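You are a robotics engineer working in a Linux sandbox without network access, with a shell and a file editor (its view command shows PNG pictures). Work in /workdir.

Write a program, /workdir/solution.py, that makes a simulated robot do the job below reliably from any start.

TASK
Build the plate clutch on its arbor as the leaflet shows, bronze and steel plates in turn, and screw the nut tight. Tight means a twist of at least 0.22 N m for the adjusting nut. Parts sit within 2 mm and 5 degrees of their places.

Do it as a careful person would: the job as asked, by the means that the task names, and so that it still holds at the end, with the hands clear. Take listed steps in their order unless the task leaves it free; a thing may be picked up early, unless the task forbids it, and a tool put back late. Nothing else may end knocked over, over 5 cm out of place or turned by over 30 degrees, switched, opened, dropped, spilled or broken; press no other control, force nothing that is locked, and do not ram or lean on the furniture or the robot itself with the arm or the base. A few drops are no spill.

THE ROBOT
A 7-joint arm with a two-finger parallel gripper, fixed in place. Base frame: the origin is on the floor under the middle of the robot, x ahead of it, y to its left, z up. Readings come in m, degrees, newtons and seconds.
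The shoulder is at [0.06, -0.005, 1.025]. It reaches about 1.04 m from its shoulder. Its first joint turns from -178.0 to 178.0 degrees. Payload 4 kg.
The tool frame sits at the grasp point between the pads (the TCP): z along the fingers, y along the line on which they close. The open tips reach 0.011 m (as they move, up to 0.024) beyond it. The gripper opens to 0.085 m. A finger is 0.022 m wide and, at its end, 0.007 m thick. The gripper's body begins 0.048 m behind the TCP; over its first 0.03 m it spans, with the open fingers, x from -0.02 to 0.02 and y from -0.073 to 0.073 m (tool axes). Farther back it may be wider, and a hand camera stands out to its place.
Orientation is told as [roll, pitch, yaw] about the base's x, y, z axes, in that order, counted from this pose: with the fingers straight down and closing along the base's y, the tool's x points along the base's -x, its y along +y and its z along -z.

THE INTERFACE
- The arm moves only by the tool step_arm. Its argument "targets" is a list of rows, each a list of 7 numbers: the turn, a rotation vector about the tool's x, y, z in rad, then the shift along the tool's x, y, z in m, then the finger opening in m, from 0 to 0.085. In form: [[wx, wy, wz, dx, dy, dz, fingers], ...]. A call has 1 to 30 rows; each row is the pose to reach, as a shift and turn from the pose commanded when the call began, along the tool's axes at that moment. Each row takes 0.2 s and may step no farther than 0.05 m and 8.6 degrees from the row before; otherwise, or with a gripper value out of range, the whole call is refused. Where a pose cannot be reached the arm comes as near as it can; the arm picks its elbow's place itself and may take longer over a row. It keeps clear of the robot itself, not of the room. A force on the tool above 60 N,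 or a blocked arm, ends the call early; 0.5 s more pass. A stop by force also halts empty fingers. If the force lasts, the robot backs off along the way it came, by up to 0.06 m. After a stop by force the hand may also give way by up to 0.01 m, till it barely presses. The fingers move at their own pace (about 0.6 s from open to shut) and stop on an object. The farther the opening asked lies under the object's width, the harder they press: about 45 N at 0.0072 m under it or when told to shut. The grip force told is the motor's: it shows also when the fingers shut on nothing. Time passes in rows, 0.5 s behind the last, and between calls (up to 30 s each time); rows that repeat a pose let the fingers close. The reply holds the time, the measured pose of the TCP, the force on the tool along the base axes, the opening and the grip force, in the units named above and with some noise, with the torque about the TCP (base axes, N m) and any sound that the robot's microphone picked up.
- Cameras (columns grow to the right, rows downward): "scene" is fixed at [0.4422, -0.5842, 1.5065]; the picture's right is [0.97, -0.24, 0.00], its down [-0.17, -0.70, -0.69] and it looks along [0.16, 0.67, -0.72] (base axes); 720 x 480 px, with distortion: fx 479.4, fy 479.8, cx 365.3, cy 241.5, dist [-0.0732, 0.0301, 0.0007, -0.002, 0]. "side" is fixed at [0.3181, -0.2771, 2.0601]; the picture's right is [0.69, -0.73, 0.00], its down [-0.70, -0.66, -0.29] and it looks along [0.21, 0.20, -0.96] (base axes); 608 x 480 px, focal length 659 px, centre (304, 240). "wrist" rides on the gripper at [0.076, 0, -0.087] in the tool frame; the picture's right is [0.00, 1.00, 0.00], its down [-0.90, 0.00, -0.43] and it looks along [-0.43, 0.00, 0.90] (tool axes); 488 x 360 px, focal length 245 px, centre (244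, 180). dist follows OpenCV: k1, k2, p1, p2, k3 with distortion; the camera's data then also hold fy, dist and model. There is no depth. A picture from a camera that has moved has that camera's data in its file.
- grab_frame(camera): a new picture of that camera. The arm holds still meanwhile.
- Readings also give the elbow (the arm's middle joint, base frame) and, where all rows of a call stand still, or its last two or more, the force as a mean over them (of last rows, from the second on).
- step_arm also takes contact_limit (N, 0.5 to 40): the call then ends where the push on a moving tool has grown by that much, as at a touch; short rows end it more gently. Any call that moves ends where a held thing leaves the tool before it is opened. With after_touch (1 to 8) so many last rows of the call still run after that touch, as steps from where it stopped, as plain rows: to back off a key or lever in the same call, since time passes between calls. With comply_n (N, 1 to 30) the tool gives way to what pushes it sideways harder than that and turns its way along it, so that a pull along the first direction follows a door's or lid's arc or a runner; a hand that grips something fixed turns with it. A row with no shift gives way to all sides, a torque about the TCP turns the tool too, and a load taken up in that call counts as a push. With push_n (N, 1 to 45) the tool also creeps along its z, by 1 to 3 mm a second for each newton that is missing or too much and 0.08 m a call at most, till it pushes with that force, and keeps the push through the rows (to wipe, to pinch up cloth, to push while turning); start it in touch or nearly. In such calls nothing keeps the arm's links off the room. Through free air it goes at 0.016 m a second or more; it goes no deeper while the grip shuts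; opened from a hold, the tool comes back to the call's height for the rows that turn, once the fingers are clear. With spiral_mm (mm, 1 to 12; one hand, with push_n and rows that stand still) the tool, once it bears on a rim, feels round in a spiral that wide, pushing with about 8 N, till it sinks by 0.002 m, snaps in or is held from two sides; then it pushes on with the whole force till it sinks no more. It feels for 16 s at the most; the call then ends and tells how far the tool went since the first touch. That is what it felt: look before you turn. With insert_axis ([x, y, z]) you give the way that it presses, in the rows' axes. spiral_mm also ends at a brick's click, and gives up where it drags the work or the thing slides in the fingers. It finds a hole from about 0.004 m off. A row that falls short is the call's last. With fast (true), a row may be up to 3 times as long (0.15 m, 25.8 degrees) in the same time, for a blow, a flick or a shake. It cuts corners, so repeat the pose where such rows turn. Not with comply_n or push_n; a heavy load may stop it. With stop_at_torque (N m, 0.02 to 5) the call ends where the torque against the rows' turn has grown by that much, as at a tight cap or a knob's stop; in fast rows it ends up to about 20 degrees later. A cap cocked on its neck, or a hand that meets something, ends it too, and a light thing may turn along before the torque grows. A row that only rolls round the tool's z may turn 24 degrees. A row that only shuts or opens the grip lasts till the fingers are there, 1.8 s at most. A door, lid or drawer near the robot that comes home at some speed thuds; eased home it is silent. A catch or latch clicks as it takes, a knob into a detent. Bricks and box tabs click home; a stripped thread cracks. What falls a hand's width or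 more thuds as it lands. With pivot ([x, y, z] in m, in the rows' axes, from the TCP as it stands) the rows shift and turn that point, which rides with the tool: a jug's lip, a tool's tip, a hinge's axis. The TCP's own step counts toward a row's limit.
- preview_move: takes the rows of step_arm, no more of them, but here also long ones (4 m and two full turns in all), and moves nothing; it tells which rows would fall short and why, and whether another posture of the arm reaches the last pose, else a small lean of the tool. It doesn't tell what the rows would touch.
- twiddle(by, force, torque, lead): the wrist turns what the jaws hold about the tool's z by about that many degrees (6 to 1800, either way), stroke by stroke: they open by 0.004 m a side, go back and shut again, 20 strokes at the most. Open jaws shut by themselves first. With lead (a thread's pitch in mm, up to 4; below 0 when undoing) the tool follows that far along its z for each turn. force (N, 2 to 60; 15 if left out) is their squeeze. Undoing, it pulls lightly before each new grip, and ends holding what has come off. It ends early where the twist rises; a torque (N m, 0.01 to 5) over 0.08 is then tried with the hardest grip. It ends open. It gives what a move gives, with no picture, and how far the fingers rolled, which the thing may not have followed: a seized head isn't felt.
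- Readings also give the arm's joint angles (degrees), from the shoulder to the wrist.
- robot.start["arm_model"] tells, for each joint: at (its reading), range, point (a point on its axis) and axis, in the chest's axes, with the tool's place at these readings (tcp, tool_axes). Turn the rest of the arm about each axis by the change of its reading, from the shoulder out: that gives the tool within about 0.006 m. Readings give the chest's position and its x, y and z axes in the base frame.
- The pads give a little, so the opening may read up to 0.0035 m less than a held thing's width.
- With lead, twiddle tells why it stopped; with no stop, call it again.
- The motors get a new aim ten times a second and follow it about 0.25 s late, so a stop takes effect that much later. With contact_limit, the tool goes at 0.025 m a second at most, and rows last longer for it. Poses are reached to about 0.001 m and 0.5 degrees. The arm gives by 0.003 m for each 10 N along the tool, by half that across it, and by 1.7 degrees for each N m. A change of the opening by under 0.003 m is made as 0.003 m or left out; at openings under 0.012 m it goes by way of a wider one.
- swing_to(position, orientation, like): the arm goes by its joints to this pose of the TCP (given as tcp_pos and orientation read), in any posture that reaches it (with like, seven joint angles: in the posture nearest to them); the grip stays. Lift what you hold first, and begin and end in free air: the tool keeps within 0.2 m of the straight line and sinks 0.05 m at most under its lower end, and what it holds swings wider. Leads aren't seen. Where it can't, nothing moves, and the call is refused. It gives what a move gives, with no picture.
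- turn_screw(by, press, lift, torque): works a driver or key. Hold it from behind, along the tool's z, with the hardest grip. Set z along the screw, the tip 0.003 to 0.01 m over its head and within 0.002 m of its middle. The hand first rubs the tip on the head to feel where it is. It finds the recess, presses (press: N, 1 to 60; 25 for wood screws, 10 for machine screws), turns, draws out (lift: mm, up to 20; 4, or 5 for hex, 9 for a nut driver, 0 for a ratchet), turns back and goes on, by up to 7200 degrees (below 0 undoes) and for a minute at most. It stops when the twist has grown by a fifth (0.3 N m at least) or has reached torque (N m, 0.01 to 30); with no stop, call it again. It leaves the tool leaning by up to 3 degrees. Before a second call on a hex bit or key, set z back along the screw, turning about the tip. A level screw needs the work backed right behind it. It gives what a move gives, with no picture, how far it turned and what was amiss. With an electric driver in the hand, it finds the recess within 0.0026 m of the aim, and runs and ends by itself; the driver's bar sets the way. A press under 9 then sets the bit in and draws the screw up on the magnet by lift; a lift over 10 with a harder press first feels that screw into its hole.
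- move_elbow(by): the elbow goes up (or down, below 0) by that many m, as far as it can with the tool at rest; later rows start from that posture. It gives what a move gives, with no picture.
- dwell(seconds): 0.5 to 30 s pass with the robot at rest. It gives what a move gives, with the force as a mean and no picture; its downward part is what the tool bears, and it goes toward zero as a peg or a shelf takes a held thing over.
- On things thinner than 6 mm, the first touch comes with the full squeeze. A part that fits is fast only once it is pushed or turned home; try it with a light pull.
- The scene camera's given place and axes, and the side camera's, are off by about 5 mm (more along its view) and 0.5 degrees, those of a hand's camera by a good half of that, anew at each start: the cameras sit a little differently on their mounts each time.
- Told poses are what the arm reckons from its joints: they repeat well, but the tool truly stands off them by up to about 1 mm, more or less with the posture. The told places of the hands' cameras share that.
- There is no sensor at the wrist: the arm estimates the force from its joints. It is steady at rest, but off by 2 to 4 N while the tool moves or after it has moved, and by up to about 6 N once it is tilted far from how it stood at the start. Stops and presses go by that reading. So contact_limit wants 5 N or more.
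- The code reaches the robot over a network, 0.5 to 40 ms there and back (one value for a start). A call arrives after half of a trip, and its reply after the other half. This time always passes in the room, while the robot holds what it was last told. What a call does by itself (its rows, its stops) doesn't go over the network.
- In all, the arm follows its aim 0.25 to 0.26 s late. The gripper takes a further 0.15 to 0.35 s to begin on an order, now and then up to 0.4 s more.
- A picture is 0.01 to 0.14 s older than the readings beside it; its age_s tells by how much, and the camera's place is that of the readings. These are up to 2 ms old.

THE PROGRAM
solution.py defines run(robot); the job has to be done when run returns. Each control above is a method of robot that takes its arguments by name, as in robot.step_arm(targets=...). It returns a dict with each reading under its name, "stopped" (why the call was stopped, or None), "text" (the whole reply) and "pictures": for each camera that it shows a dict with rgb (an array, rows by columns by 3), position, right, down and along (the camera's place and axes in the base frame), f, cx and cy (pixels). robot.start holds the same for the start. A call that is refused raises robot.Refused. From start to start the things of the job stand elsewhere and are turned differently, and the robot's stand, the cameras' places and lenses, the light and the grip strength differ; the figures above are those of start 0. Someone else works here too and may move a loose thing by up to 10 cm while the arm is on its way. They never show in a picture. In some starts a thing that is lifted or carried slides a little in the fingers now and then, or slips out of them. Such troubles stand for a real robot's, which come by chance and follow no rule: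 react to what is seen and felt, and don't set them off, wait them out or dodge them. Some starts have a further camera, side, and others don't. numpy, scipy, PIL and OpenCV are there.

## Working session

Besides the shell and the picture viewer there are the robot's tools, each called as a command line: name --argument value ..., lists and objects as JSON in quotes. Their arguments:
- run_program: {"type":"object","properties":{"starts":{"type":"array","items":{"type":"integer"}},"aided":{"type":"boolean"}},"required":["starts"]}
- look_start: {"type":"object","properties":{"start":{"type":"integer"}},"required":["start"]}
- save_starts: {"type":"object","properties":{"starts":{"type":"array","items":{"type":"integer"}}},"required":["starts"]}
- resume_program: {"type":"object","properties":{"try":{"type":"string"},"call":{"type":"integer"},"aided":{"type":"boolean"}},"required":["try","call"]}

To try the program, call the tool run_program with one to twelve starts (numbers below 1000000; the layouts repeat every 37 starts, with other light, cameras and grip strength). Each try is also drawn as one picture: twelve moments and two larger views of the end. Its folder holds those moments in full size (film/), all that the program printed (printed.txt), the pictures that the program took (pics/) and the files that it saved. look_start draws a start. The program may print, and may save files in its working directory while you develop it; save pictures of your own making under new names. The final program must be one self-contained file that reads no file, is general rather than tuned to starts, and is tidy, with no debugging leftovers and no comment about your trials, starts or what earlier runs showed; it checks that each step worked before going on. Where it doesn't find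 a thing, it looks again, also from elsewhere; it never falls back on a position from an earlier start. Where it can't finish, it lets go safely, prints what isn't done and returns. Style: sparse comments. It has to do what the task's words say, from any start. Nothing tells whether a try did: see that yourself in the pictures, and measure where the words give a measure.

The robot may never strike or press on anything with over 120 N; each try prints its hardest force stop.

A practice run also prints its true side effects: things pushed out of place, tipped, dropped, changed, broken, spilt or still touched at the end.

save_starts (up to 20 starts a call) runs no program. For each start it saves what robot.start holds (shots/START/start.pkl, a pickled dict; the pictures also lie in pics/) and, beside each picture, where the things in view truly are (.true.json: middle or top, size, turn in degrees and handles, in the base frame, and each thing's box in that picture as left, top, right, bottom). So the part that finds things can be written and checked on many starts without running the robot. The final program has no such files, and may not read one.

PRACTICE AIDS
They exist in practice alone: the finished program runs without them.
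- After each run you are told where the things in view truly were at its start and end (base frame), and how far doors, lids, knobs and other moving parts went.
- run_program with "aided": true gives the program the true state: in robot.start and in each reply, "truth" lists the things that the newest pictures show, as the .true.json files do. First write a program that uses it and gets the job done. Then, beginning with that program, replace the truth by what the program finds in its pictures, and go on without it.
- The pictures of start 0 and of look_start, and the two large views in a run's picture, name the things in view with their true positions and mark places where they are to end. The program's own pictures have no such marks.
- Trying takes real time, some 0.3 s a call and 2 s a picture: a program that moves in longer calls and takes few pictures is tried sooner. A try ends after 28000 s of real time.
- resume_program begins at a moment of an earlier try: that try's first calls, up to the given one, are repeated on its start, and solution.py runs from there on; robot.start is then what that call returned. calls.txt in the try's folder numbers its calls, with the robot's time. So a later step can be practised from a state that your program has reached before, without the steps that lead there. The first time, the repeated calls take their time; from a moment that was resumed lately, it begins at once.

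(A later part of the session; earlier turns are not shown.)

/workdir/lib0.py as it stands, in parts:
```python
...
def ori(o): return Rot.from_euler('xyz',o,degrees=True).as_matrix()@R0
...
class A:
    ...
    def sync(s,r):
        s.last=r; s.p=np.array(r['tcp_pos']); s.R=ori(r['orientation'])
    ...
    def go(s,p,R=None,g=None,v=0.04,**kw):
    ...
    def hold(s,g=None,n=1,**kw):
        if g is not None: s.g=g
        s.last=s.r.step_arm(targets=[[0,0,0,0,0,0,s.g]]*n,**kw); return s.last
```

run_program --starts '[2,3,5,7,19,23]' --aided true

```text
start 2: the program ran to its end; ended at 267 s after 245 calls; force stops 0; side effects: clutch nut is still touched; picture: runs/010_start2/film.png
truly, at the start (base frame, m): clutch washer middle [0.488, 0.23, 0.761], turned -90.0 degrees; clutch drum middle [0.517, -0.028, 0.762], turned -18.0 degrees; clutch hub middle [0.702, -0.086, 0.756], turned -33.0 degrees; bronze clutch plate middle [0.58, 0.25, 0.761], turned -90.0 degrees; steel clutch plate middle [0.58, -0.24, 0.761], turned -73.0 degrees; bronze clutch plate middle [0.58, 0.158, 0.761], turned -68.0 degrees; steel clutch plate middle [0.58, -0.325, 0.761], turned -39.0 degrees; bronze clutch plate middle [0.672, 0.25, 0.761], turned -46.0 degrees; steel clutch plate middle [0.67, -0.24, 0.761], turned -5.0 degrees; bronze clutch plate middle [0.672, 0.158, 0.761], turned -24.0 degrees; pressure plate middle [0.557, -0.377, 0.745], turned 161.0 degrees; thrust collar middle [0.67, -0.325, 0.761], turned -90.0 degrees; adjusting nut middle [0.502, -0.143, 0.747], turned 128.0 degrees; flanged bush middle [0.625, -0.52, 0.751], turned -90.0 degrees; gear spacer middle [0.545, -0.55, 0.748], turned -90.0 degrees; short gear shaft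 middle [0.705, -0.527, 0.78], turned -90.0 degrees
truly, at the end (base frame, m): clutch washer middle [0.625, -0.04, 0.764], turned -90.0 degrees; clutch drum middle [0.625, -0.04, 0.788], turned 0.0 degrees; clutch hub middle [0.625, -0.04, 0.794], turned -30.0 degrees; bronze clutch plate middle [0.625, -0.04, 0.788], turned -90.0 degrees; steel clutch plate middle [0.625, -0.04, 0.784], turned -30.0 degrees; bronze clutch plate middle [0.626, -0.041, 0.78], turned -90.0 degrees; steel clutch plate middle [0.625, -0.04, 0.792], turned -90.0 degrees; bronze clutch plate middle [0.625, -0.04, 0.804], turned -90.0 degrees; steel clutch plate middle [0.625, -0.04, 0.8], turned -30.0 degrees; bronze clutch plate middle [0.625, -0.04, 0.796], turned 0.0 degrees; pressure plate middle [0.625, -0.04, 0.811], turned 90.0 degrees; thrust collar middle [0.625, -0.039, 0.819], turned -60.0 degrees; adjusting nut middle [0.625, -0.04, 0.836], turned 136.0 degrees; clutch leaflet middle [0.926, -0.005, 0.873], turned -100.0 degrees
washer g 0.0375 42.5 inhand [-4.2  0.5 -1. ] -90.0 2    over seat 1.4 
drum g 0.0579 42.2 inhand [ 0.5  0.3 -0.6] 1.0 0    over seat 0.4 
hub g 0.0219 42.9 inhand [ 0.2 -0.1 -0.3] -30.0 0    over seat 0.6 
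b0 g 0.0579 43.2 inhand [-0.6  0.3 -0.3] -90.0 1    over seat 2.4 
s1 g 0.0453 42.2 inhand [0.2 0.2 0.9] -30.0 1    over seat 2.0 
b2 g 0.0579 42.8 inhand [0.4 0.1 0.5] -90.0 1    over seat 0.1 
s3 g 0.0456 42.9 inhand [0.3 0.  0.1] -90.0 1    over seat 2.1 
b4 g 0.0579 42.8 inhand [-0.3  0.1  0.2] 0.0 1    over seat 0.3 
s5 g 0.0453 42.7 inhand [-0.2  0.2 -1. ] -30.0 1    over seat 1.9 
b6 g 0.0579 42.6 inhand [-0.2  0.   0.1] -90.0 1    over seat 0.1 
press g 0.0456 42.9 inhand [-0.1 -0.2  0.3] 90.0 0    over seat -0.4 
collar g 0.0375 42.2 inhand [-0.3  0.3  1.1] -60.0 1    over seat 3.3 
nut g 0.0339 42.6 inhand [-0.3  0.3  0.5] 136.0 1    over seat -0.7

start 3: the program ran to its end; ended at 279 s after 245 calls; force stops 0; side effects: clutch nut is still touched; picture: runs/010_start3/film.png
truly, at the start (base frame, m): clutch washer middle [0.488, 0.18, 0.761], turned -90.0 degrees; clutch drum middle [0.705, -0.059, 0.762], turned 118.0 degrees; clutch hub middle [0.568, -0.224, 0.756], turned -102.0 degrees; bronze clutch plate middle [0.58, 0.2, 0.761], turned -90.0 degrees; steel clutch plate middle [0.58, -0.29, 0.761], turned -73.0 degrees; bronze clutch plate middle [0.58, 0.108, 0.761], turned -68.0 degrees; steel clutch plate middle [0.58, -0.375, 0.761], turned -39.0 degrees; bronze clutch plate middle [0.672, 0.2, 0.761], turned -46.0 degrees; steel clutch plate middle [0.67, -0.29, 0.761], turned -5.0 degrees; bronze clutch plate middle [0.672, 0.108, 0.761], turned -24.0 degrees; pressure plate middle [0.521, -0.062, 0.745], turned -105.0 degrees; thrust collar middle [0.67, -0.375, 0.761], turned -90.0 degrees; adjusting nut middle [0.522, -0.464, 0.747], turned 63.0 degrees
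truly, at the end (base frame, m): clutch washer middle [0.625, -0.09, 0.764], turned -89.0 degrees; clutch drum middle [0.625, -0.09, 0.788], turned 90.0 degrees; clutch hub middle [0.625, -0.09, 0.794], turned -30.0 degrees; bronze clutch plate middle [0.625, -0.09, 0.788], turned -89.0 degrees; steel clutch plate middle [0.625, -0.09, 0.784], turned -29.0 degrees; bronze clutch plate middle [0.625, -0.09, 0.78], turned -90.0 degrees; steel clutch plate middle [0.625, -0.09, 0.792], turned -91.0 degrees; bronze clutch plate middle [0.626, -0.09, 0.804], turned -90.0 degrees; steel clutch plate middle [0.625, -0.09, 0.8], turned -30.0 degrees; bronze clutch plate middle [0.626, -0.09, 0.796], turned 0.0 degrees; pressure plate middle [0.625, -0.09, 0.811], turned -90.0 degrees; thrust collar middle [0.625, -0.09, 0.819], turned -60.0 degrees; adjusting nut middle [0.625, -0.09, 0.836], turned 61.0 degrees; clutch leaflet middle [0.92, -0.056, 0.873], turned -98.0 degrees
washer g 0.0377 44.8 inhand [ 0.1  0.4 -0.6] -90.0 0    over seat 1.8 
drum g 0.058 44.6 inhand [-0.1 -0.2  0.3] 90.0 0    over seat -0.1 
hub g 0.022 44.9 inhand [ 0.2  0.1 -0.7] -30.0 1    over seat 0.5 
b0 g 0.058 44.4 inhand [-0.5  0.1 -0.6] -90.0 0    over seat 1.5 
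s1 g 0.0452 44.7 inhand [4.  0.6 0.3] -29.0 1    over seat 1.8 
b2 g 0.058 44.1 inhand [-0.8 -0.3  1.2] -88.0 1    over seat 0.5 
s3 g 0.0455 45.4 inhand [-0.6  0.3  0.2] -90.0 0    over seat 1.6 
b4 g 0.058 44.6 inhand [ 1.3 -0.2 -0.1] 0.0 1    over seat 0.5 
s5 g 0.0452 45.0 inhand [0.1 0.1 0. ] -30.0 1    over seat 1.7 
b6 g 0.058 44.7 inhand [-0.3  0.  -1. ] -90.0 1    over seat -0.3 
press g 0.0455 44.6 inhand [-0.1  0.2 -0.4] -90.0 0    over seat -0.1 
collar g 0.0377 44.6 inhand [ 0.7 -0.2 -0.8] -60.0 1    over seat 1.7 
nut g 0.0339 44.8 inhand [-0.2 -0.1  0.7] 61.0 0    over seat -1.3

start 5: the program ran to its end; ended at 280 s after 244 calls; force stops 0; side effects: clutch nut is still touched; picture: runs/010_start5/film.png
truly, at the start (base frame, m): clutch washer middle [0.438, 0.33, 0.761], turned -90.0 degrees; clutch drum middle [0.538, -0.062, 0.762], turned 95.0 degrees; clutch hub middle [0.58, 0.134, 0.756], turned 63.0 degrees; bronze clutch plate middle [0.53, 0.35, 0.761], turned -90.0 degrees; steel clutch plate middle [0.53, -0.14, 0.761], turned -73.0 degrees; bronze clutch plate middle [0.53, 0.258, 0.761], turned -68.0 degrees; steel clutch plate middle [0.53, -0.225, 0.761], turned -39.0 degrees; bronze clutch plate middle [0.622, 0.35, 0.761], turned -46.0 degrees; steel clutch plate middle [0.62, -0.14, 0.761], turned -5.0 degrees; bronze clutch plate middle [0.622, 0.258, 0.761], turned -24.0 degrees; pressure plate middle [0.508, 0.074, 0.745], turned 150.0 degrees; thrust collar middle [0.62, -0.225, 0.761], turned -90.0 degrees; adjusting nut middle [0.434, -0.272, 0.747], turned -116.0 degrees; clutch leaflet middle [0.818, 0.073, 0.873], turned -91.0 degrees
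truly, at the end (base frame, m): clutch washer middle [0.575, 0.06, 0.764], turned -90.0 degrees; clutch drum middle [0.575, 0.06, 0.788], turned 90.0 degrees; clutch hub middle [0.575, 0.06, 0.794], turned 30.0 degrees; bronze clutch plate middle [0.576, 0.061, 0.788], turned -90.0 degrees; steel clutch plate middle [0.575, 0.06, 0.784], turned -30.0 degrees; bronze clutch plate middle [0.576, 0.061, 0.78], turned -90.0 degrees; steel clutch plate middle [0.575, 0.06, 0.792], turned -90.0 degrees; bronze clutch plate middle [0.575, 0.061, 0.804], turned -90.0 degrees; steel clutch plate middle [0.575, 0.06, 0.8], turned -30.0 degrees; bronze clutch plate middle [0.575, 0.061, 0.796], turned 0.0 degrees; pressure plate middle [0.575, 0.061, 0.811], turned 150.0 degrees; thrust collar middle [0.575, 0.06, 0.819], turned -60.0 degrees; adjusting nut middle [0.575, 0.06, 0.836], turned -118.0 degrees; clutch leaflet middle [0.818, 0.073, 0.873], turned -91.0 degrees
washer g 0.0374 29.8 inhand [ 0.7  0.7 -0.3] -90.0 1    over seat 2.1 
drum g 0.0581 29.9 inhand [ 0.1  0.  -0.5] 91.0 0    over seat 0.3 
hub g 0.0218 29.7 inhand [0.  1.  0.2] 30.0 0    over seat -0.4 
b0 g 0.0581 29.6 inhand [0.5 1.  1.2] -90.0 1    over seat 3.1 
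s1 g 0.0452 29.8 inhand [0.4 0.9 0.2] -30.0 0    over seat 2.0 
b2 g 0.0581 29.6 inhand [-0.5  0.  -1.2] -90.0 1    over seat 0.0 
s3 g 0.0456 29.8 inhand [-1.9  0.9 -0.4] -90.0 2    over seat 2.0 
b4 g 0.0581 29.7 inhand [-0.9  0.7 -0.5] 0.0 1    over seat 0.4 
s5 g 0.0452 30.3 inhand [-0.7  0.3 -0.9] -30.0 2    over seat 9.8 spiral stopped in row 3: it sank and     over seat 2.6 
b6 g 0.0581 29.6 inhand [-0.8  1.  -0. ] -90.0 0    over seat 0.0 
press g 0.0452 29.7 inhand [-0.2  0.2 -0.4] 150.0 0    over seat 0.2 
collar g 0.0374 29.7 inhand [0.8 0.7 0.8] -60.0 1    over seat 1.9 
nut g 0.0339 29.9 inhand [ 0.4  0.5 -0.2] -120.0 1    over seat -0.7

start 7: the program ran to its end; ended at 272 s after 247 calls; force stops 0; side effects: clutch nut is still touched; picture: runs/010_start7/film.png
truly, at the start (base frame, m): clutch washer middle [0.488, 0.33, 0.761], turned -90.0 degrees; clutch drum middle [0.529, 0.143, 0.762], turned -14.0 degrees; clutch hub middle [0.725, -0.155, 0.756], turned 1.0 degrees; bronze clutch plate middle [0.58, 0.35, 0.761], turned -90.0 degrees; steel clutch plate middle [0.58, -0.14, 0.761], turned -73.0 degrees; bronze clutch plate middle [0.58, 0.258, 0.761], turned -68.0 degrees; steel clutch plate middle [0.58, -0.225, 0.761], turned -39.0 degrees; bronze clutch plate middle [0.672, 0.35, 0.761], turned -46.0 degrees; steel clutch plate middle [0.67, -0.14, 0.761], turned -5.0 degrees; bronze clutch plate middle [0.672, 0.258, 0.761], turned -24.0 degrees; pressure plate middle [0.503, -0.057, 0.745], turned 63.0 degrees; thrust collar middle [0.67, -0.225, 0.761], turned -90.0 degrees; adjusting nut middle [0.615, -0.059, 0.747], turned 129.0 degrees
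truly, at the end (base frame, m): clutch washer middle [0.625, 0.06, 0.764], turned -90.0 degrees; clutch drum middle [0.625, 0.06, 0.788], turned 0.0 degrees; clutch hub middle [0.625, 0.06, 0.794], turned 30.0 degrees; bronze clutch plate middle [0.626, 0.06, 0.788], turned -90.0 degrees; steel clutch plate middle [0.625, 0.06, 0.784], turned -30.0 degrees; bronze clutch plate middle [0.625, 0.06, 0.78], turned -90.0 degrees; steel clutch plate middle [0.625, 0.06, 0.792], turned -90.0 degrees; bronze clutch plate middle [0.625, 0.059, 0.804], turned -90.0 degrees; steel clutch plate middle [0.625, 0.06, 0.8], turned 29.0 degrees; bronze clutch plate middle [0.626, 0.06, 0.796], turned 0.0 degrees; pressure plate middle [0.625, 0.06, 0.811], turned 90.0 degrees; thrust collar middle [0.625, 0.061, 0.819], turned -61.0 degrees; adjusting nut middle [0.625, 0.06, 0.836], turned 136.0 degrees; clutch leaflet middle [0.902, 0.014, 0.873], turned -106.0 degrees
washer g 0.0376 21.8 inhand [ 0.1  0.  -0.1] -90.0 1    over seat 2.0 
drum g 0.058 21.4 inhand [ 0.6 -0.4  0.5] 0.0 0    over seat 0.0 
hub g 0.022 22.0 inhand [-0.2 -0.3  0. ] 30.0 0    over seat 0.3 
b0 g 0.058 21.5 inhand [-0.2  0.1  0.2] -90.0 1    over seat 1.9 
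s1 g 0.0452 21.5 inhand [-0.7 -0.2  0.1] -30.0 1    over seat 1.8 
b2 g 0.058 21.8 inhand [ 1.1  0.5 -0.3] -90.0 0    over seat -0.2 
s3 g 0.0456 22.1 inhand [-0.1  0.1  0.6] -90.0 0    over seat 1.7 
b4 g 0.058 21.9 inhand [0.1 0.1 0.8] 0.0 1    over seat -0.8 
s5 g 0.0452 21.8 inhand [ 0.   0.4 -0.2] 29.0 1    over seat 1.9 
b6 g 0.058 21.8 inhand [0.2 0.7 0.2] -90.0 1    over seat 0.0 
press g 0.0456 21.7 inhand [-0.2  0.2 -0.7] 90.0 0    over seat 0.1 
collar g 0.0376 21.7 inhand [-0.2 -0.1  0.2] -60.0 1    over seat 1.6 
nut g 0.034 21.8 inhand [-0.4  0.7 -0.9] 136.0 1    over seat 0.5

start 19: the program ran to its end; ended at 270 s after 241 calls; force stops 0; side effects: clutch nut is still touched; picture: runs/010_start19/film.png
truly, at the start (base frame, m): clutch washer middle [0.438, 0.18, 0.761], turned -90.0 degrees; clutch drum middle [0.67, -0.106, 0.762], turned 32.0 degrees; clutch hub middle [0.384, -0.232, 0.756], turned -98.0 degrees; bronze clutch plate middle [0.53, 0.2, 0.761], turned -90.0 degrees; steel clutch plate middle [0.53, -0.29, 0.761], turned -73.0 degrees; bronze clutch plate middle [0.53, 0.108, 0.761], turned -68.0 degrees; steel clutch plate middle [0.53, -0.375, 0.761], turned -39.0 degrees; bronze clutch plate middle [0.622, 0.2, 0.761], turned -46.0 degrees; steel clutch plate middle [0.62, -0.29, 0.761], turned -5.0 degrees; bronze clutch plate middle [0.622, 0.108, 0.761], turned -24.0 degrees; pressure plate middle [0.418, -0.453, 0.745], turned 95.0 degrees; thrust collar middle [0.62, -0.375, 0.761], turned -90.0 degrees; adjusting nut middle [0.548, -0.172, 0.747], turned -87.0 degrees
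truly, at the end (base frame, m): clutch washer middle [0.575, -0.09, 0.764], turned -90.0 degrees; clutch drum middle [0.575, -0.09, 0.788], turned 0.0 degrees; clutch hub middle [0.575, -0.09, 0.794], turned -90.0 degrees; bronze clutch plate middle [0.576, -0.09, 0.788], turned -90.0 degrees; steel clutch plate middle [0.575, -0.09, 0.784], turned -30.0 degrees; bronze clutch plate middle [0.575, -0.09, 0.78], turned -90.0 degrees; steel clutch plate middle [0.575, -0.09, 0.792], turned -90.0 degrees; bronze clutch plate middle [0.574, -0.09, 0.804], turned -90.0 degrees; steel clutch plate middle [0.575, -0.09, 0.8], turned -30.0 degrees; bronze clutch plate middle [0.575, -0.09, 0.796], turned 0.0 degrees; pressure plate middle [0.575, -0.09, 0.811], turned 90.0 degrees; thrust collar middle [0.575, -0.09, 0.819], turned -61.0 degrees; adjusting nut middle [0.575, -0.09, 0.836], turned -92.0 degrees; clutch leaflet middle [0.851, -0.158, 0.873], turned -98.0 degrees
washer g 0.0376 36.0 inhand [-0.3  0.2 -0.2] -90.0 0    over seat 1.7 
drum g 0.058 35.4 inhand [-0.2 -0.3  0.6] 0.0 0    over seat -0.1 
hub g 0.0221 35.9 inhand [ 0.1 -0.4  0. ] -89.0 0    over seat -0.1 
b0 g 0.058 35.1 inhand [0.2 0.1 0.6] -90.0 2    over seat 2.2 
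s1 g 0.0451 35.7 inhand [-0.2 -0.3  0. ] -30.0 0    over seat 1.7 
b2 g 0.058 35.7 inhand [0.8 0.  0.2] -90.0 0    over seat 0.2 
s3 g 0.0456 35.2 inhand [-0.3 -0.2 -0.3] -90.0 0    over seat 1.7 
b4 g 0.058 35.7 inhand [ 0.1  0.1 -0. ] 0.0 1    over seat -0.3 
s5 g 0.0451 35.2 inhand [ 0.1 -0.1  0.1] -30.0 0    over seat 1.5 
b6 g 0.058 35.3 inhand [-0.8 -0.1 -0.8] -90.0 1    over seat 0.8 
press g 0.0456 35.8 inhand [-0.2  0.1  0.3] 90.0 0    over seat -0.3 
collar g 0.0376 36.0 inhand [ 0.2 -0.3  0.3] -60.0 1    over seat 1.4 
nut g 0.034 36.2 inhand [-1.2 -0.1 -0.8] -89.0 1    over seat 0.6

start 23: the program ran to its end; ended at 289 s after 250 calls; force stops 0; side effects: clutch nut is still touched; picture: runs/010_start23/film.png
truly, at the start (base frame, m): clutch washer middle [0.438, 0.18, 0.761], turned -90.0 degrees; clutch drum middle [0.409, -0.019, 0.762], turned 97.0 degrees; clutch hub middle [0.618, -0.001, 0.756], turned -97.0 degrees; bronze clutch plate middle [0.53, 0.2, 0.761], turned -90.0 degrees; steel clutch plate middle [0.53, -0.29, 0.761], turned -73.0 degrees; bronze clutch plate middle [0.53, 0.108, 0.761], turned -68.0 degrees; steel clutch plate middle [0.53, -0.375, 0.761], turned -39.0 degrees; bronze clutch plate middle [0.622, 0.2, 0.761], turned -46.0 degrees; steel clutch plate middle [0.62, -0.29, 0.761], turned -5.0 degrees; bronze clutch plate middle [0.622, 0.108, 0.761], turned -24.0 degrees; pressure plate middle [0.497, 0.055, 0.745], turned -106.0 degrees; thrust collar middle [0.62, -0.375, 0.761], turned -90.0 degrees; adjusting nut middle [0.518, -0.189, 0.747], turned 76.0 degrees
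truly, at the end (base frame, m): clutch washer middle [0.575, -0.09, 0.764], turned -90.0 degrees; clutch drum middle [0.575, -0.09, 0.788], turned 90.0 degrees; clutch hub middle [0.575, -0.09, 0.794], turned -90.0 degrees; bronze clutch plate middle [0.575, -0.091, 0.788], turned -91.0 degrees; steel clutch plate middle [0.575, -0.09, 0.784], turned -30.0 degrees; bronze clutch plate middle [0.575, -0.09, 0.78], turned -90.0 degrees; steel clutch plate middle [0.576, -0.09, 0.792], turned -89.0 degrees; bronze clutch plate middle [0.575, -0.09, 0.804], turned -90.0 degrees; steel clutch plate middle [0.575, -0.09, 0.8], turned -30.0 degrees; bronze clutch plate middle [0.576, -0.09, 0.796], turned 0.0 degrees; pressure plate middle [0.575, -0.09, 0.811], turned -150.0 degrees; thrust collar middle [0.576, -0.09, 0.819], turned -60.0 degrees; adjusting nut middle [0.575, -0.09, 0.836], turned 75.0 degrees; clutch leaflet middle [0.849, -0.149, 0.873], turned -84.0 degrees
washer g 0.0376 24.6 inhand [0.4 0.  0.2] -90.0 3    over seat 0.9 
drum g 0.0581 24.6 inhand [0.  0.3 0.2] 90.0 0    over seat 0.1 
hub g 0.022 24.4 inhand [-0.3 -0.1  0.3] -90.0 0    over seat 0.1 
b0 g 0.0581 24.4 inhand [-0.7  0.1  1.1] -90.0 1    over seat 1.7 
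s1 g 0.0452 24.5 inhand [ 0.2  0.3 -0.3] -30.0 2    over seat 25.2 spiral stopped in row 3: it sank and     over seat 0.7 
b2 g 0.0581 24.7 inhand [-3.4 -0.8  0.9] -91.0 1    over seat -1.3 
s3 g 0.0456 24.6 inhand [ 1.1 -0.8 -0.3] -90.0 1    over seat 1.0 
b4 g 0.0581 24.2 inhand [ 0.  -0.7 -0.3] 0.0 1    over seat 0.0 
s5 g 0.0452 24.4 inhand [ 0.1 -0.3  0.1] -30.0 0    over seat 0.7 
b6 g 0.0581 24.9 inhand [-0.1 -0.8 -0.1] -90.0 0    over seat 0.2 
press g 0.0452 25.1 inhand [-0.1 -0.7  0.2] -151.0 0    over seat -0.5 
collar g 0.0376 24.7 inhand [-0.4 -0.8 -0.5] -60.0 0    over seat 0.6 
nut g 0.0338 24.3 inhand [-1.1 -0.3  0.5] 75.0 0    over seat -1.1
```

```bash
cd /workdir; ls runs
```

```text
003_start5
004_start0
005_start0
006_start0
007_start0
008_start0
009_start0
010_start19
010_start2
010_start23
010_start3
010_start5
010_start7
```

```bash
cd /workdir; tail -2 runs/010_start7/calls.txt; cat lib0.py > solution.py; cat >> solution.py <<'E'
def run(robot):
    a=A(robot); a.g=0.0; C=[0.625,0.06]
    def nut():
        r=robot.grab_frame(camera='wrist'); return [(t['yaw'],t['centre'][2]) for t in r['truth'] if 'nut' in t['name']]
    for k in range(6):
        r=robot.twiddle(by=1800,force=15,torque=0.35,lead=1.5); a.sync(r)
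        print(r['clock'],r['fingers rolled'],r['strokes'],r['stopped'],r['tcp_pos'][2],r['orientation'][2],nut())
        if r['stopped']: break
    a.g=0.05
    a.go(a.p,ori([0,0,90])); a.go([*C,0.848],ori([0,0,180]))
    for j in range(2):
        a.go([*C,0.848],ori([0,0,-120])); a.hold(0.0); m=[]
        for k in range(16):
            a.last=r=robot.step_arm(targets=[[0,0,np.radians(6*(i+1)/2),0,0,0,0] for i in range(2)]); m.append(r['moment'][2])
        print(m,np.mean(m[2:]).round(3),nut(),r['gripper_force'])
        a.sync(r); a.hold(0.05); a.go(a.p,ori([0,0,180]))
    a.go([*C,0.848],ori([0,0,-120])); m=[]
    for k in range(16):
        a.last=r=robot.step_arm(targets=[[0,0,np.radians(6*(i+1)/2),0,0,0,0.05] for i in range(2)]); m.append(r['moment'][2])
    print('free',m,np.mean(m[2:]).round(3))
E
```

```text
246 270.5 s grab_frame
247 271.6 s step_arm
```

resume_program --try "010_start7" --call 247 --aided true

```text
start 7: the program ran to its end; ended at 525 s after 67 calls; force stops 0; side effects: none; picture: runs/011_start7/film.png
truly, at the start (base frame, m): clutch washer middle [0.488, 0.33, 0.761], turned -90.0 degrees; clutch drum middle [0.529, 0.143, 0.762], turned -14.0 degrees; clutch hub middle [0.725, -0.155, 0.756], turned 1.0 degrees; bronze clutch plate middle [0.58, 0.35, 0.761], turned -90.0 degrees; steel clutch plate middle [0.58, -0.14, 0.761], turned -73.0 degrees; bronze clutch plate middle [0.58, 0.258, 0.761], turned -68.0 degrees; steel clutch plate middle [0.58, -0.225, 0.761], turned -39.0 degrees; bronze clutch plate middle [0.672, 0.35, 0.761], turned -46.0 degrees; steel clutch plate middle [0.67, -0.14, 0.761], turned -5.0 degrees; bronze clutch plate middle [0.672, 0.258, 0.761], turned -24.0 degrees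; pressure plate middle [0.503, -0.057, 0.745], turned 63.0 degrees; thrust collar middle [0.67, -0.225, 0.761], turned -90.0 degrees; adjusting nut middle [0.615, -0.059, 0.747], turned 129.0 degrees
truly, at the end (base frame, m): clutch washer middle [0.625, 0.06, 0.764], turned -90.0 degrees; clutch drum middle [0.625, 0.06, 0.788], turned 0.0 degrees; clutch hub middle [0.625, 0.06, 0.794], turned 29.0 degrees; bronze clutch plate middle [0.626, 0.06, 0.788], turned -91.0 degrees; steel clutch plate middle [0.625, 0.06, 0.784], turned -30.0 degrees; bronze clutch plate middle [0.625, 0.06, 0.78], turned -90.0 degrees; steel clutch plate middle [0.625, 0.06, 0.792], turned -90.0 degrees; bronze clutch plate middle [0.625, 0.059, 0.804], turned -90.0 degrees; steel clutch plate middle [0.625, 0.06, 0.8], turned 29.0 degrees; bronze clutch plate middle [0.626, 0.06, 0.796], turned -1.0 degrees; pressure plate middle [0.625, 0.06, 0.811], turned 89.0 degrees; thrust collar middle [0.625, 0.061, 0.819], turned -61.0 degrees; adjusting nut middle [0.625, 0.06, 0.828], turned 28.0 degrees; clutch leaflet middle [0.902, 0.014, 0.873], turned -106.0 degrees
336.1 900.0 6 None 0.8534 -0.2 [(-44.0, 0.832)]
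396.3 720.0 5 None 0.8514 -0.4 [(-42.0, 0.829)]
460.7 367.0 7 the twist at the wrist rose to the torque asked for 0.8516 161.5 [(36.0, 0.828)]
[0.1, -0.05, 0.11, 0.19, 0.21, 0.4, 0.12, 0.28, 0.05, 0.05, 0.09, 0.22, 0.08, 0.15, 0.23, 0.11] 0.164 [(30.0, 0.828)] 21.7
[0.25, -0.03, 0.13, 0.0, 0.22, -0.04, 0.26, 0.14, 0.23, 0.23, 0.01, 0.29, 0.18, 0.29, 0.28, 0.15] 0.169 [(28.0, 0.828)] 22.0
free [0.01, 0.09, 0.0, 0.05, 0.04, -0.06, -0.01, 0.0, 0.04, -0.03, 0.07, 0.14, 0.06, 0.13, 0.14, 0.06] 0.045
```

```bash
cd /workdir; ls; cat lib0.py; cat geo.py; cat show.py; cat runs/010_start2/solution.py
```

```text
cal0.py
geo.py
lib0.py
m1.py
m2.py
m3.py
pics
runs
shots
show.py
solution.py
start0
v
import numpy as np, pickle, cv2
from scipy.spatial.transform import Rotation as Rot
R0=np.diag([-1.,1,-1])
def ori(o): return Rot.from_euler('xyz',o,degrees=True).as_matrix()@R0
def tip(w): return np.interp(w,[0.0,0.0223,0.0343,0.0463,0.0583,0.0665,0.0852],[0.0246,0.0245,0.0234,0.022,0.0197,0.0174,0.0111])
class A:
    def __init__(s,robot):
        s.r=robot; s.sync(robot.start); s.g=0.085
    def sync(s,r):
        s.last=r; s.p=np.array(r['tcp_pos']); s.R=ori(r['orientation'])
    def pr(s,tag):
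        r=s.last; print(tag,r['clock'],np.round(np.array(r['tcp_pos'])*1000,1),r['orientation'],r['ft_force'],r['moment'],r['opening'],r['gripper_force'],(r['stopped'] or '')[:50])
    def go(s,p,R=None,g=None,v=0.04,**kw):
        p=np.array(p,float); R=s.R if R is None else R
        if g is not None: s.g=g
        while True:
            w=Rot.from_matrix(s.R.T@R).as_rotvec(); d=s.R.T@(p-s.p)
            n=max(1,int(np.ceil(max(np.linalg.norm(d)/v,np.degrees(np.linalg.norm(w))/8))))
            m=min(n,30)
            rows=[[*(w*k/n),*(d*k/n),s.g] for k in range(1,m+1)]
            s.last=s.r.step_arm(targets=rows,**kw)
            s.p=s.p+s.R@d*m/n; s.R=s.R@Rot.from_rotvec(w*m/n).as_matrix()
            if s.last['stopped'] or np.linalg.norm(s.p-s.last['tcp_pos'])>0.006:
                if 'contact_limit' not in kw: print('!!',s.last['text'])
                s.p[2]=s.last['tcp_pos'][2]
                if np.linalg.norm(s.p-s.last['tcp_pos'])>0.006: s.sync(s.last)
                break
            if m==n: break
        return s.last
    def fine(s,p,R,n=4):
        s.go(p,R)
        for i in range(n):
            e=np.array(p)-s.last['tcp_pos']; w=Rot.from_matrix(R@ori(s.last['orientation']).T).as_rotvec()
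            if np.abs(e).max()<0.00035: break
            s.go(s.p+0.7*e,Rot.from_rotvec(0.5*w).as_matrix()@s.R)
        print('  fine',i,np.round((np.array(p)-s.last['tcp_pos'])*1000,1))
    def pic(s,name,cam='wrist'):
        r=s.r.grab_frame(camera=cam); r=dict(r); r['state']={k:v for k,v in s.last.items() if k!='pictures'}
        pickle.dump(r,open(f'{name}.pkl','wb'))
        return r
    def hold(s,g=None,n=1,**kw):
        if g is not None: s.g=g
        s.last=s.r.step_arm(targets=[[0,0,0,0,0,0,s.g]]*n,**kw); return s.last
import numpy as np,pickle,cv2
from scipy.spatial.transform import Rotation as Rot
from scipy.optimize import least_squares
from scipy.ndimage import map_coordinates
def load(f):
    d=pickle.load(open(f,'rb')); d=d.get('pictures',d); return d if 'rgb' in d else list(d.values())[0]
def pose(p,cal):
    R=np.array([p['right'],p['down'],p['along']]).T
    R=Rot.from_matrix(R).as_matrix()
    return R@Rot.from_rotvec(cal[3:6]).as_matrix(), p['position']+R@cal[:3]
def proj(p,cal,P):
    R,c=pose(p,cal); q=(np.asarray(P)-c)@R
    return q[...,:2]/q[...,2:]*p['f']+[p['cx']-.5,p['cy']-.5]
def back(p,cal,uv,z):
    R,c=pose(p,cal); uv=np.asarray(uv,float); d=np.concatenate([(uv-[p['cx']-.5,p['cy']-.5])/p['f'],np.ones(uv.shape[:-1]+(1,))],-1)@R.T
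    return c+d*((z-c[2])/d[...,2:])
def plane(p,cal,o,ex,ey,w,h,res):
    xs=(np.arange(w)-w/2)*res; ys=(h/2-np.arange(h))*res
    P=np.array(o)+xs[None,:,None]*np.array(ex)+ys[:,None,None]*np.array(ey)
    uv=proj(p,cal,P).astype(np.float32)
    return cv2.remap(np.ascontiguousarray(p['rgb'][:,:,::-1]),uv[...,0],uv[...,1],cv2.INTER_CUBIC)
def grid(im,res,step=0.005):
    im=im.copy(); h,w=im.shape[:2]; n=step/res
    for k in range(-40,41):
        x=int(round(w/2+k*n)); y=int(round(h/2-k*n))
        if 0<=x<w: im[::4,x]=(255,255,0); cv2.putText(im,str(int(round(k*step*1000))),(x+2,h-4),0,0.35,(0,255,255),1)
        if 0<=y<h: im[y,::4]=(255,255,0); cv2.putText(im,str(int(round(k*step*1000))),(2,y-2),0,0.35,(0,255,255),1)
    return im
import sys,pickle,cv2,numpy as np
# show.py out scale cols rot files...
out,sc,cols,rot=sys.argv[1],float(sys.argv[2]),int(sys.argv[3]),int(sys.argv[4])
ims=[]
for f in sys.argv[5:]:
    if f.endswith('.pkl'):
        d=pickle.load(open(f,'rb')); d=d.get('pictures',d); p=d if 'rgb' in d else list(d.values())[0]; im=p['rgb'][:,:,::-1]
    else: im=cv2.imread(f)
    if rot: im=im[::-1,::-1]
    im=cv2.resize(np.ascontiguousarray(im),None,fx=sc,fy=sc,interpolation=cv2.INTER_CUBIC)
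    cv2.putText(im,f.split('/')[-1][:-4],(3,14),0,0.5,(0,0,255),1); ims.append(im)
H=max(i.shape[0] for i in ims);W=max(i.shape[1] for i in ims)
ims=[cv2.copyMakeBorder(i,0,H-i.shape[0],0,W-i.shape[1],0) for i in ims]
while len(ims)%cols: ims.append(ims[0]*0)
cv2.imwrite(out,np.vstack([np.hstack(ims[i:i+cols]) for i in range(0,len(ims),cols)]))
import numpy as np, pickle, cv2
from scipy.spatial.transform import Rotation as Rot
R0=np.diag([-1.,1,-1])
def ori(o): return Rot.from_euler('xyz',o,degrees=True).as_matrix()@R0
def tip(w): return np.interp(w,[0.0,0.0223,0.0343,0.0463,0.0583,0.0665,0.0852],[0.0246,0.0245,0.0234,0.022,0.0197,0.0174,0.0111])
class A:
    def __init__(s,robot):
        s.r=robot; s.sync(robot.start); s.g=0.085
    def sync(s,r):
        s.last=r; s.p=np.array(r['tcp_pos']); s.R=ori(r['orientation'])
    def pr(s,tag):
        r=s.last; print(tag,r['clock'],np.round(np.array(r['tcp_pos'])*1000,1),r['orientation'],r['ft_force'],r['moment'],r['opening'],r['gripper_force'],(r['stopped'] or '')[:50])
    def go(s,p,R=None,g=None,v=0.04,**kw):
        p=np.array(p,float); R=s.R if R is None else R
        if g is not None: s.g=g
        while True:
            w=Rot.from_matrix(s.R.T@R).as_rotvec(); d=s.R.T@(p-s.p)
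            n=max(1,int(np.ceil(max(np.linalg.norm(d)/v,np.degrees(np.linalg.norm(w))/8))))
            m=min(n,30)
            rows=[[*(w*k/n),*(d*k/n),s.g] for k in range(1,m+1)]
            s.last=s.r.step_arm(targets=rows,**kw)
            s.p=s.p+s.R@d*m/n; s.R=s.R@Rot.from_rotvec(w*m/n).as_matrix()
            if s.last['stopped'] or np.linalg.norm(s.p-s.last['tcp_pos'])>0.006:
                if 'contact_limit' not in kw: print('!!',s.last['text'])
                s.p[2]=s.last['tcp_pos'][2]
                if np.linalg.norm(s.p-s.last['tcp_pos'])>0.006: s.sync(s.last)
                break
            if m==n: break
        return s.last
    def fine(s,p,R,n=4):
        s.go(p,R)
        for i in range(n):
            e=np.array(p)-s.last['tcp_pos']; w=Rot.from_matrix(R@ori(s.last['orientation']).T).as_rotvec()
            if np.abs(e).max()<0.00035: break
            s.go(s.p+0.7*e,Rot.from_rotvec(0.5*w).as_matrix()@s.R)

    def pic(s,name,cam='wrist'):
        r=s.r.grab_frame(camera=cam); r=dict(r); r['state']={k:v for k,v in s.last.items() if k!='pictures'}
        pickle.dump(r,open(f'{name}.pkl','wb'))
        return r
    def hold(s,g=None,n=1,**kw):
        if g is not None: s.g=g
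        s.last=s.r.step_arm(targets=[[0,0,0,0,0,0,s.g]]*n,**kw); return s.last
S0=np.array([0.06,-0.005,1.025])
def reach(p,R): return np.linalg.norm(np.array(p)-0.3095*R[:,2]-S0)
def leanR(yaw,lean): return ori([0,0,yaw])@Rot.from_euler('y',lean,degrees=True).as_matrix()
def view(t,h):
    yaw=180+np.degrees(np.arctan2(t[1],t[0]-0.06))*0.7
    for lean in range(10,50,3):
        R=leanR(yaw,lean); ray=R@np.array([-np.sin(0.25),0,np.cos(0.25)]); c=np.array(t)+ray*h/ray[2]; p=c-R@[0.076,0,-0.087]
        if reach(p,R)<0.72: break
    return p,R
def run(robot):
    a=A(robot); T={}
    def pic(n):
        r=a.pic(n)
        for t in r['truth']: T[(t['name'],round(t['centre'][0],2),round(t['centre'][1],2))]=t
        return r
    for t in robot.start['truth']: T[(t['name'],round(t['centre'][0],2),round(t['centre'][1],2))]=t
    r=robot.swing_to(position=[0.56,0.0,1.05],orientation=[0,-15*-1*0,180],like=[0,30,0,80,0,70,0]); a.sync(r); a.p=np.array([0.56,0,1.05]); a.R=V=ori([0,0,180])
    a.go([0.6,0,1.03],leanR(180,15)); pic('high')
    get=lambda n:sorted([t for t in T.values() if t['name']==n],key=lambda t:np.hypot(*t['centre'][:2]))
    C=np.array(get('clutch washer')[0]['centre'][:2])+[0.137,-0.27]
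    for i,(x,y) in enumerate([(-0.12,-0.03),(-0.12,-0.3),(0.1,-0.3),(0.1,-0.03),(0.1,0.24),(-0.12,0.24)]):
        a.go(*view([C[0]+x,C[1]+y,0.74],0.28)); pic(f'sv{i}')
    a.go([*C,0.92],V); pic('cal0')
    for i,y in enumerate([90,270,180]):
        a.go([*C,0.855],V); a.go([*C,0.855],ori([0,0,y])); pic(f'cal{i+1}')
    B=get('bronze clutch plate'); S=get('steel clutch plate')
    jobs=[('washer',get('clutch washer')[0],0.038,0,0.002,0.762),('drum',get('clutch drum')[0],0.058,90,-0.001,0.766),('hub',get('clutch hub')[0],0.022,60,-0.012,0.778)]
    for i in range(7): jobs.append((f'b{i}',B[i//2],0.058,90,0.003,0.778+0.004*i) if i%2==0 else (f's{i}',S[i//2],0.046,60,0.002,0.778+0.004*i))
    jobs+=[('press',get('pressure plate')[0],0.046,60,-0.0015,0.806),('collar',get('thrust collar')[0],0.038,0,0.002,0.817),('nut',get('adjusting nut')[0],0.034,0,-0.003,0.829)]
    obs=[np.array(j[1]['centre'][:2]) for j in jobs]+[C,C]
    for n,t,w,sym,below,zt in jobs:
      try:
        c=np.array(t['centre'][:2])
        def sc(yaw):
            u=np.array([-np.sin(np.radians(yaw)),np.cos(np.radians(yaw))])
            return min(0.05,min(np.linalg.norm(c+s*u*(w/2+0.02)-o) for s in (-1,1) for o in obs if np.linalg.norm(o-c)>0.01))-abs(yaw-180)*1e-4
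        yaw=max([y for y in t['yaw']-90+np.arange(-30,50)*(sym or 15) if 100<y<260],key=sc)
        R=ori([0,0,yaw]); x,y=c; z0=t['foot_top_z'][0]; off=tip(w)-below
        a.go([x,y,0.87],R,min(w+0.016,0.085)); a.go([x,y,t['foot_top_z'][1]+0.04]); r=pic(n+'_over')
        tt=min([q for q in r['truth'] if q['name']==t['name']],key=lambda q:np.linalg.norm(q['centre'][:2]-c),default=None)
        if tt is None or np.linalg.norm(tt['centre'][:2]-c)>0.003:
            print(n,'MOVED',t,tt)
            if tt is None: a.go([x,y,0.87]); continue
            a.go([x,y,0.87]); x,y=tt['centre'][:2]; yaw=180 if not sym else 180+((tt['yaw']-90-180+sym/2)%sym-sym/2); R=ori([0,0,yaw]); a.go([x,y,0.87],R)
        a.go([x,y,z0+off],R); a.fine([x,y,z0+off],R,2); a.hold(0.0); g=a.last['opening']
        def chk(tag):
            if a.last['stopped'] or abs(a.last['opening']-g)>0.002:
                print(n,'LOST',tag,a.last['stopped'],a.last['tcp_pos'],a.last['opening'],'from',x,y); r=pic(n+'_lost0'); p=a.last['tcp_pos']; a.go([*p[:2],0.88],V,0.085); r=pic(n+'_lost1'); print([q for q in r['truth'] if q['name']==t['name']]); raise KeyError
        a.go([*a.p[:2],0.865+off-0.02],v=0.025); chk('lift')
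        a.go([*C,0.845+off],V); chk('carry'); a.fine([*C,0.837+off],V,3); chk('fine'); r=pic(n+'_hover')
        q=min([q for q in r['truth'] if q['name']==t['name']],key=lambda q:-q['centre'][2]); p=np.array(a.last['tcp_pos'])
        d=np.array([*q['centre'][:2],q['centre'][2]-t['size'][2]/2+off])-p
        print(n,'g',g,a.last['gripper_force'],'inhand',np.round(d*1000,1),q['yaw'],q['tilt'],end=' ')
        if np.abs(d[:2]).max()>0.0013: a.fine(np.r_[C-d[:2],0.84+off],V,3)
        for k in range(2):
            a.go([*a.p[:2],zt+off-0.004],v=0.005,contact_limit=10); z=a.last['tcp_pos'][2]-off+d[2]*(abs(d[2])>0.001); print('   over seat',round((z-zt)*1000,1),end=' ')
            if z<zt+0.004 or n=='nut': break
            r=a.hold(n=3,push_n=10,spiral_mm=3); print('spiral',(r['stopped'] or '')[:30],end=' '); a.sync(r)
        print()
        if n=='nut': break
        a.hold(w+0.008); a.go([*a.p[:2],0.87]); a.sync(a.last)
      except KeyError: pass
```

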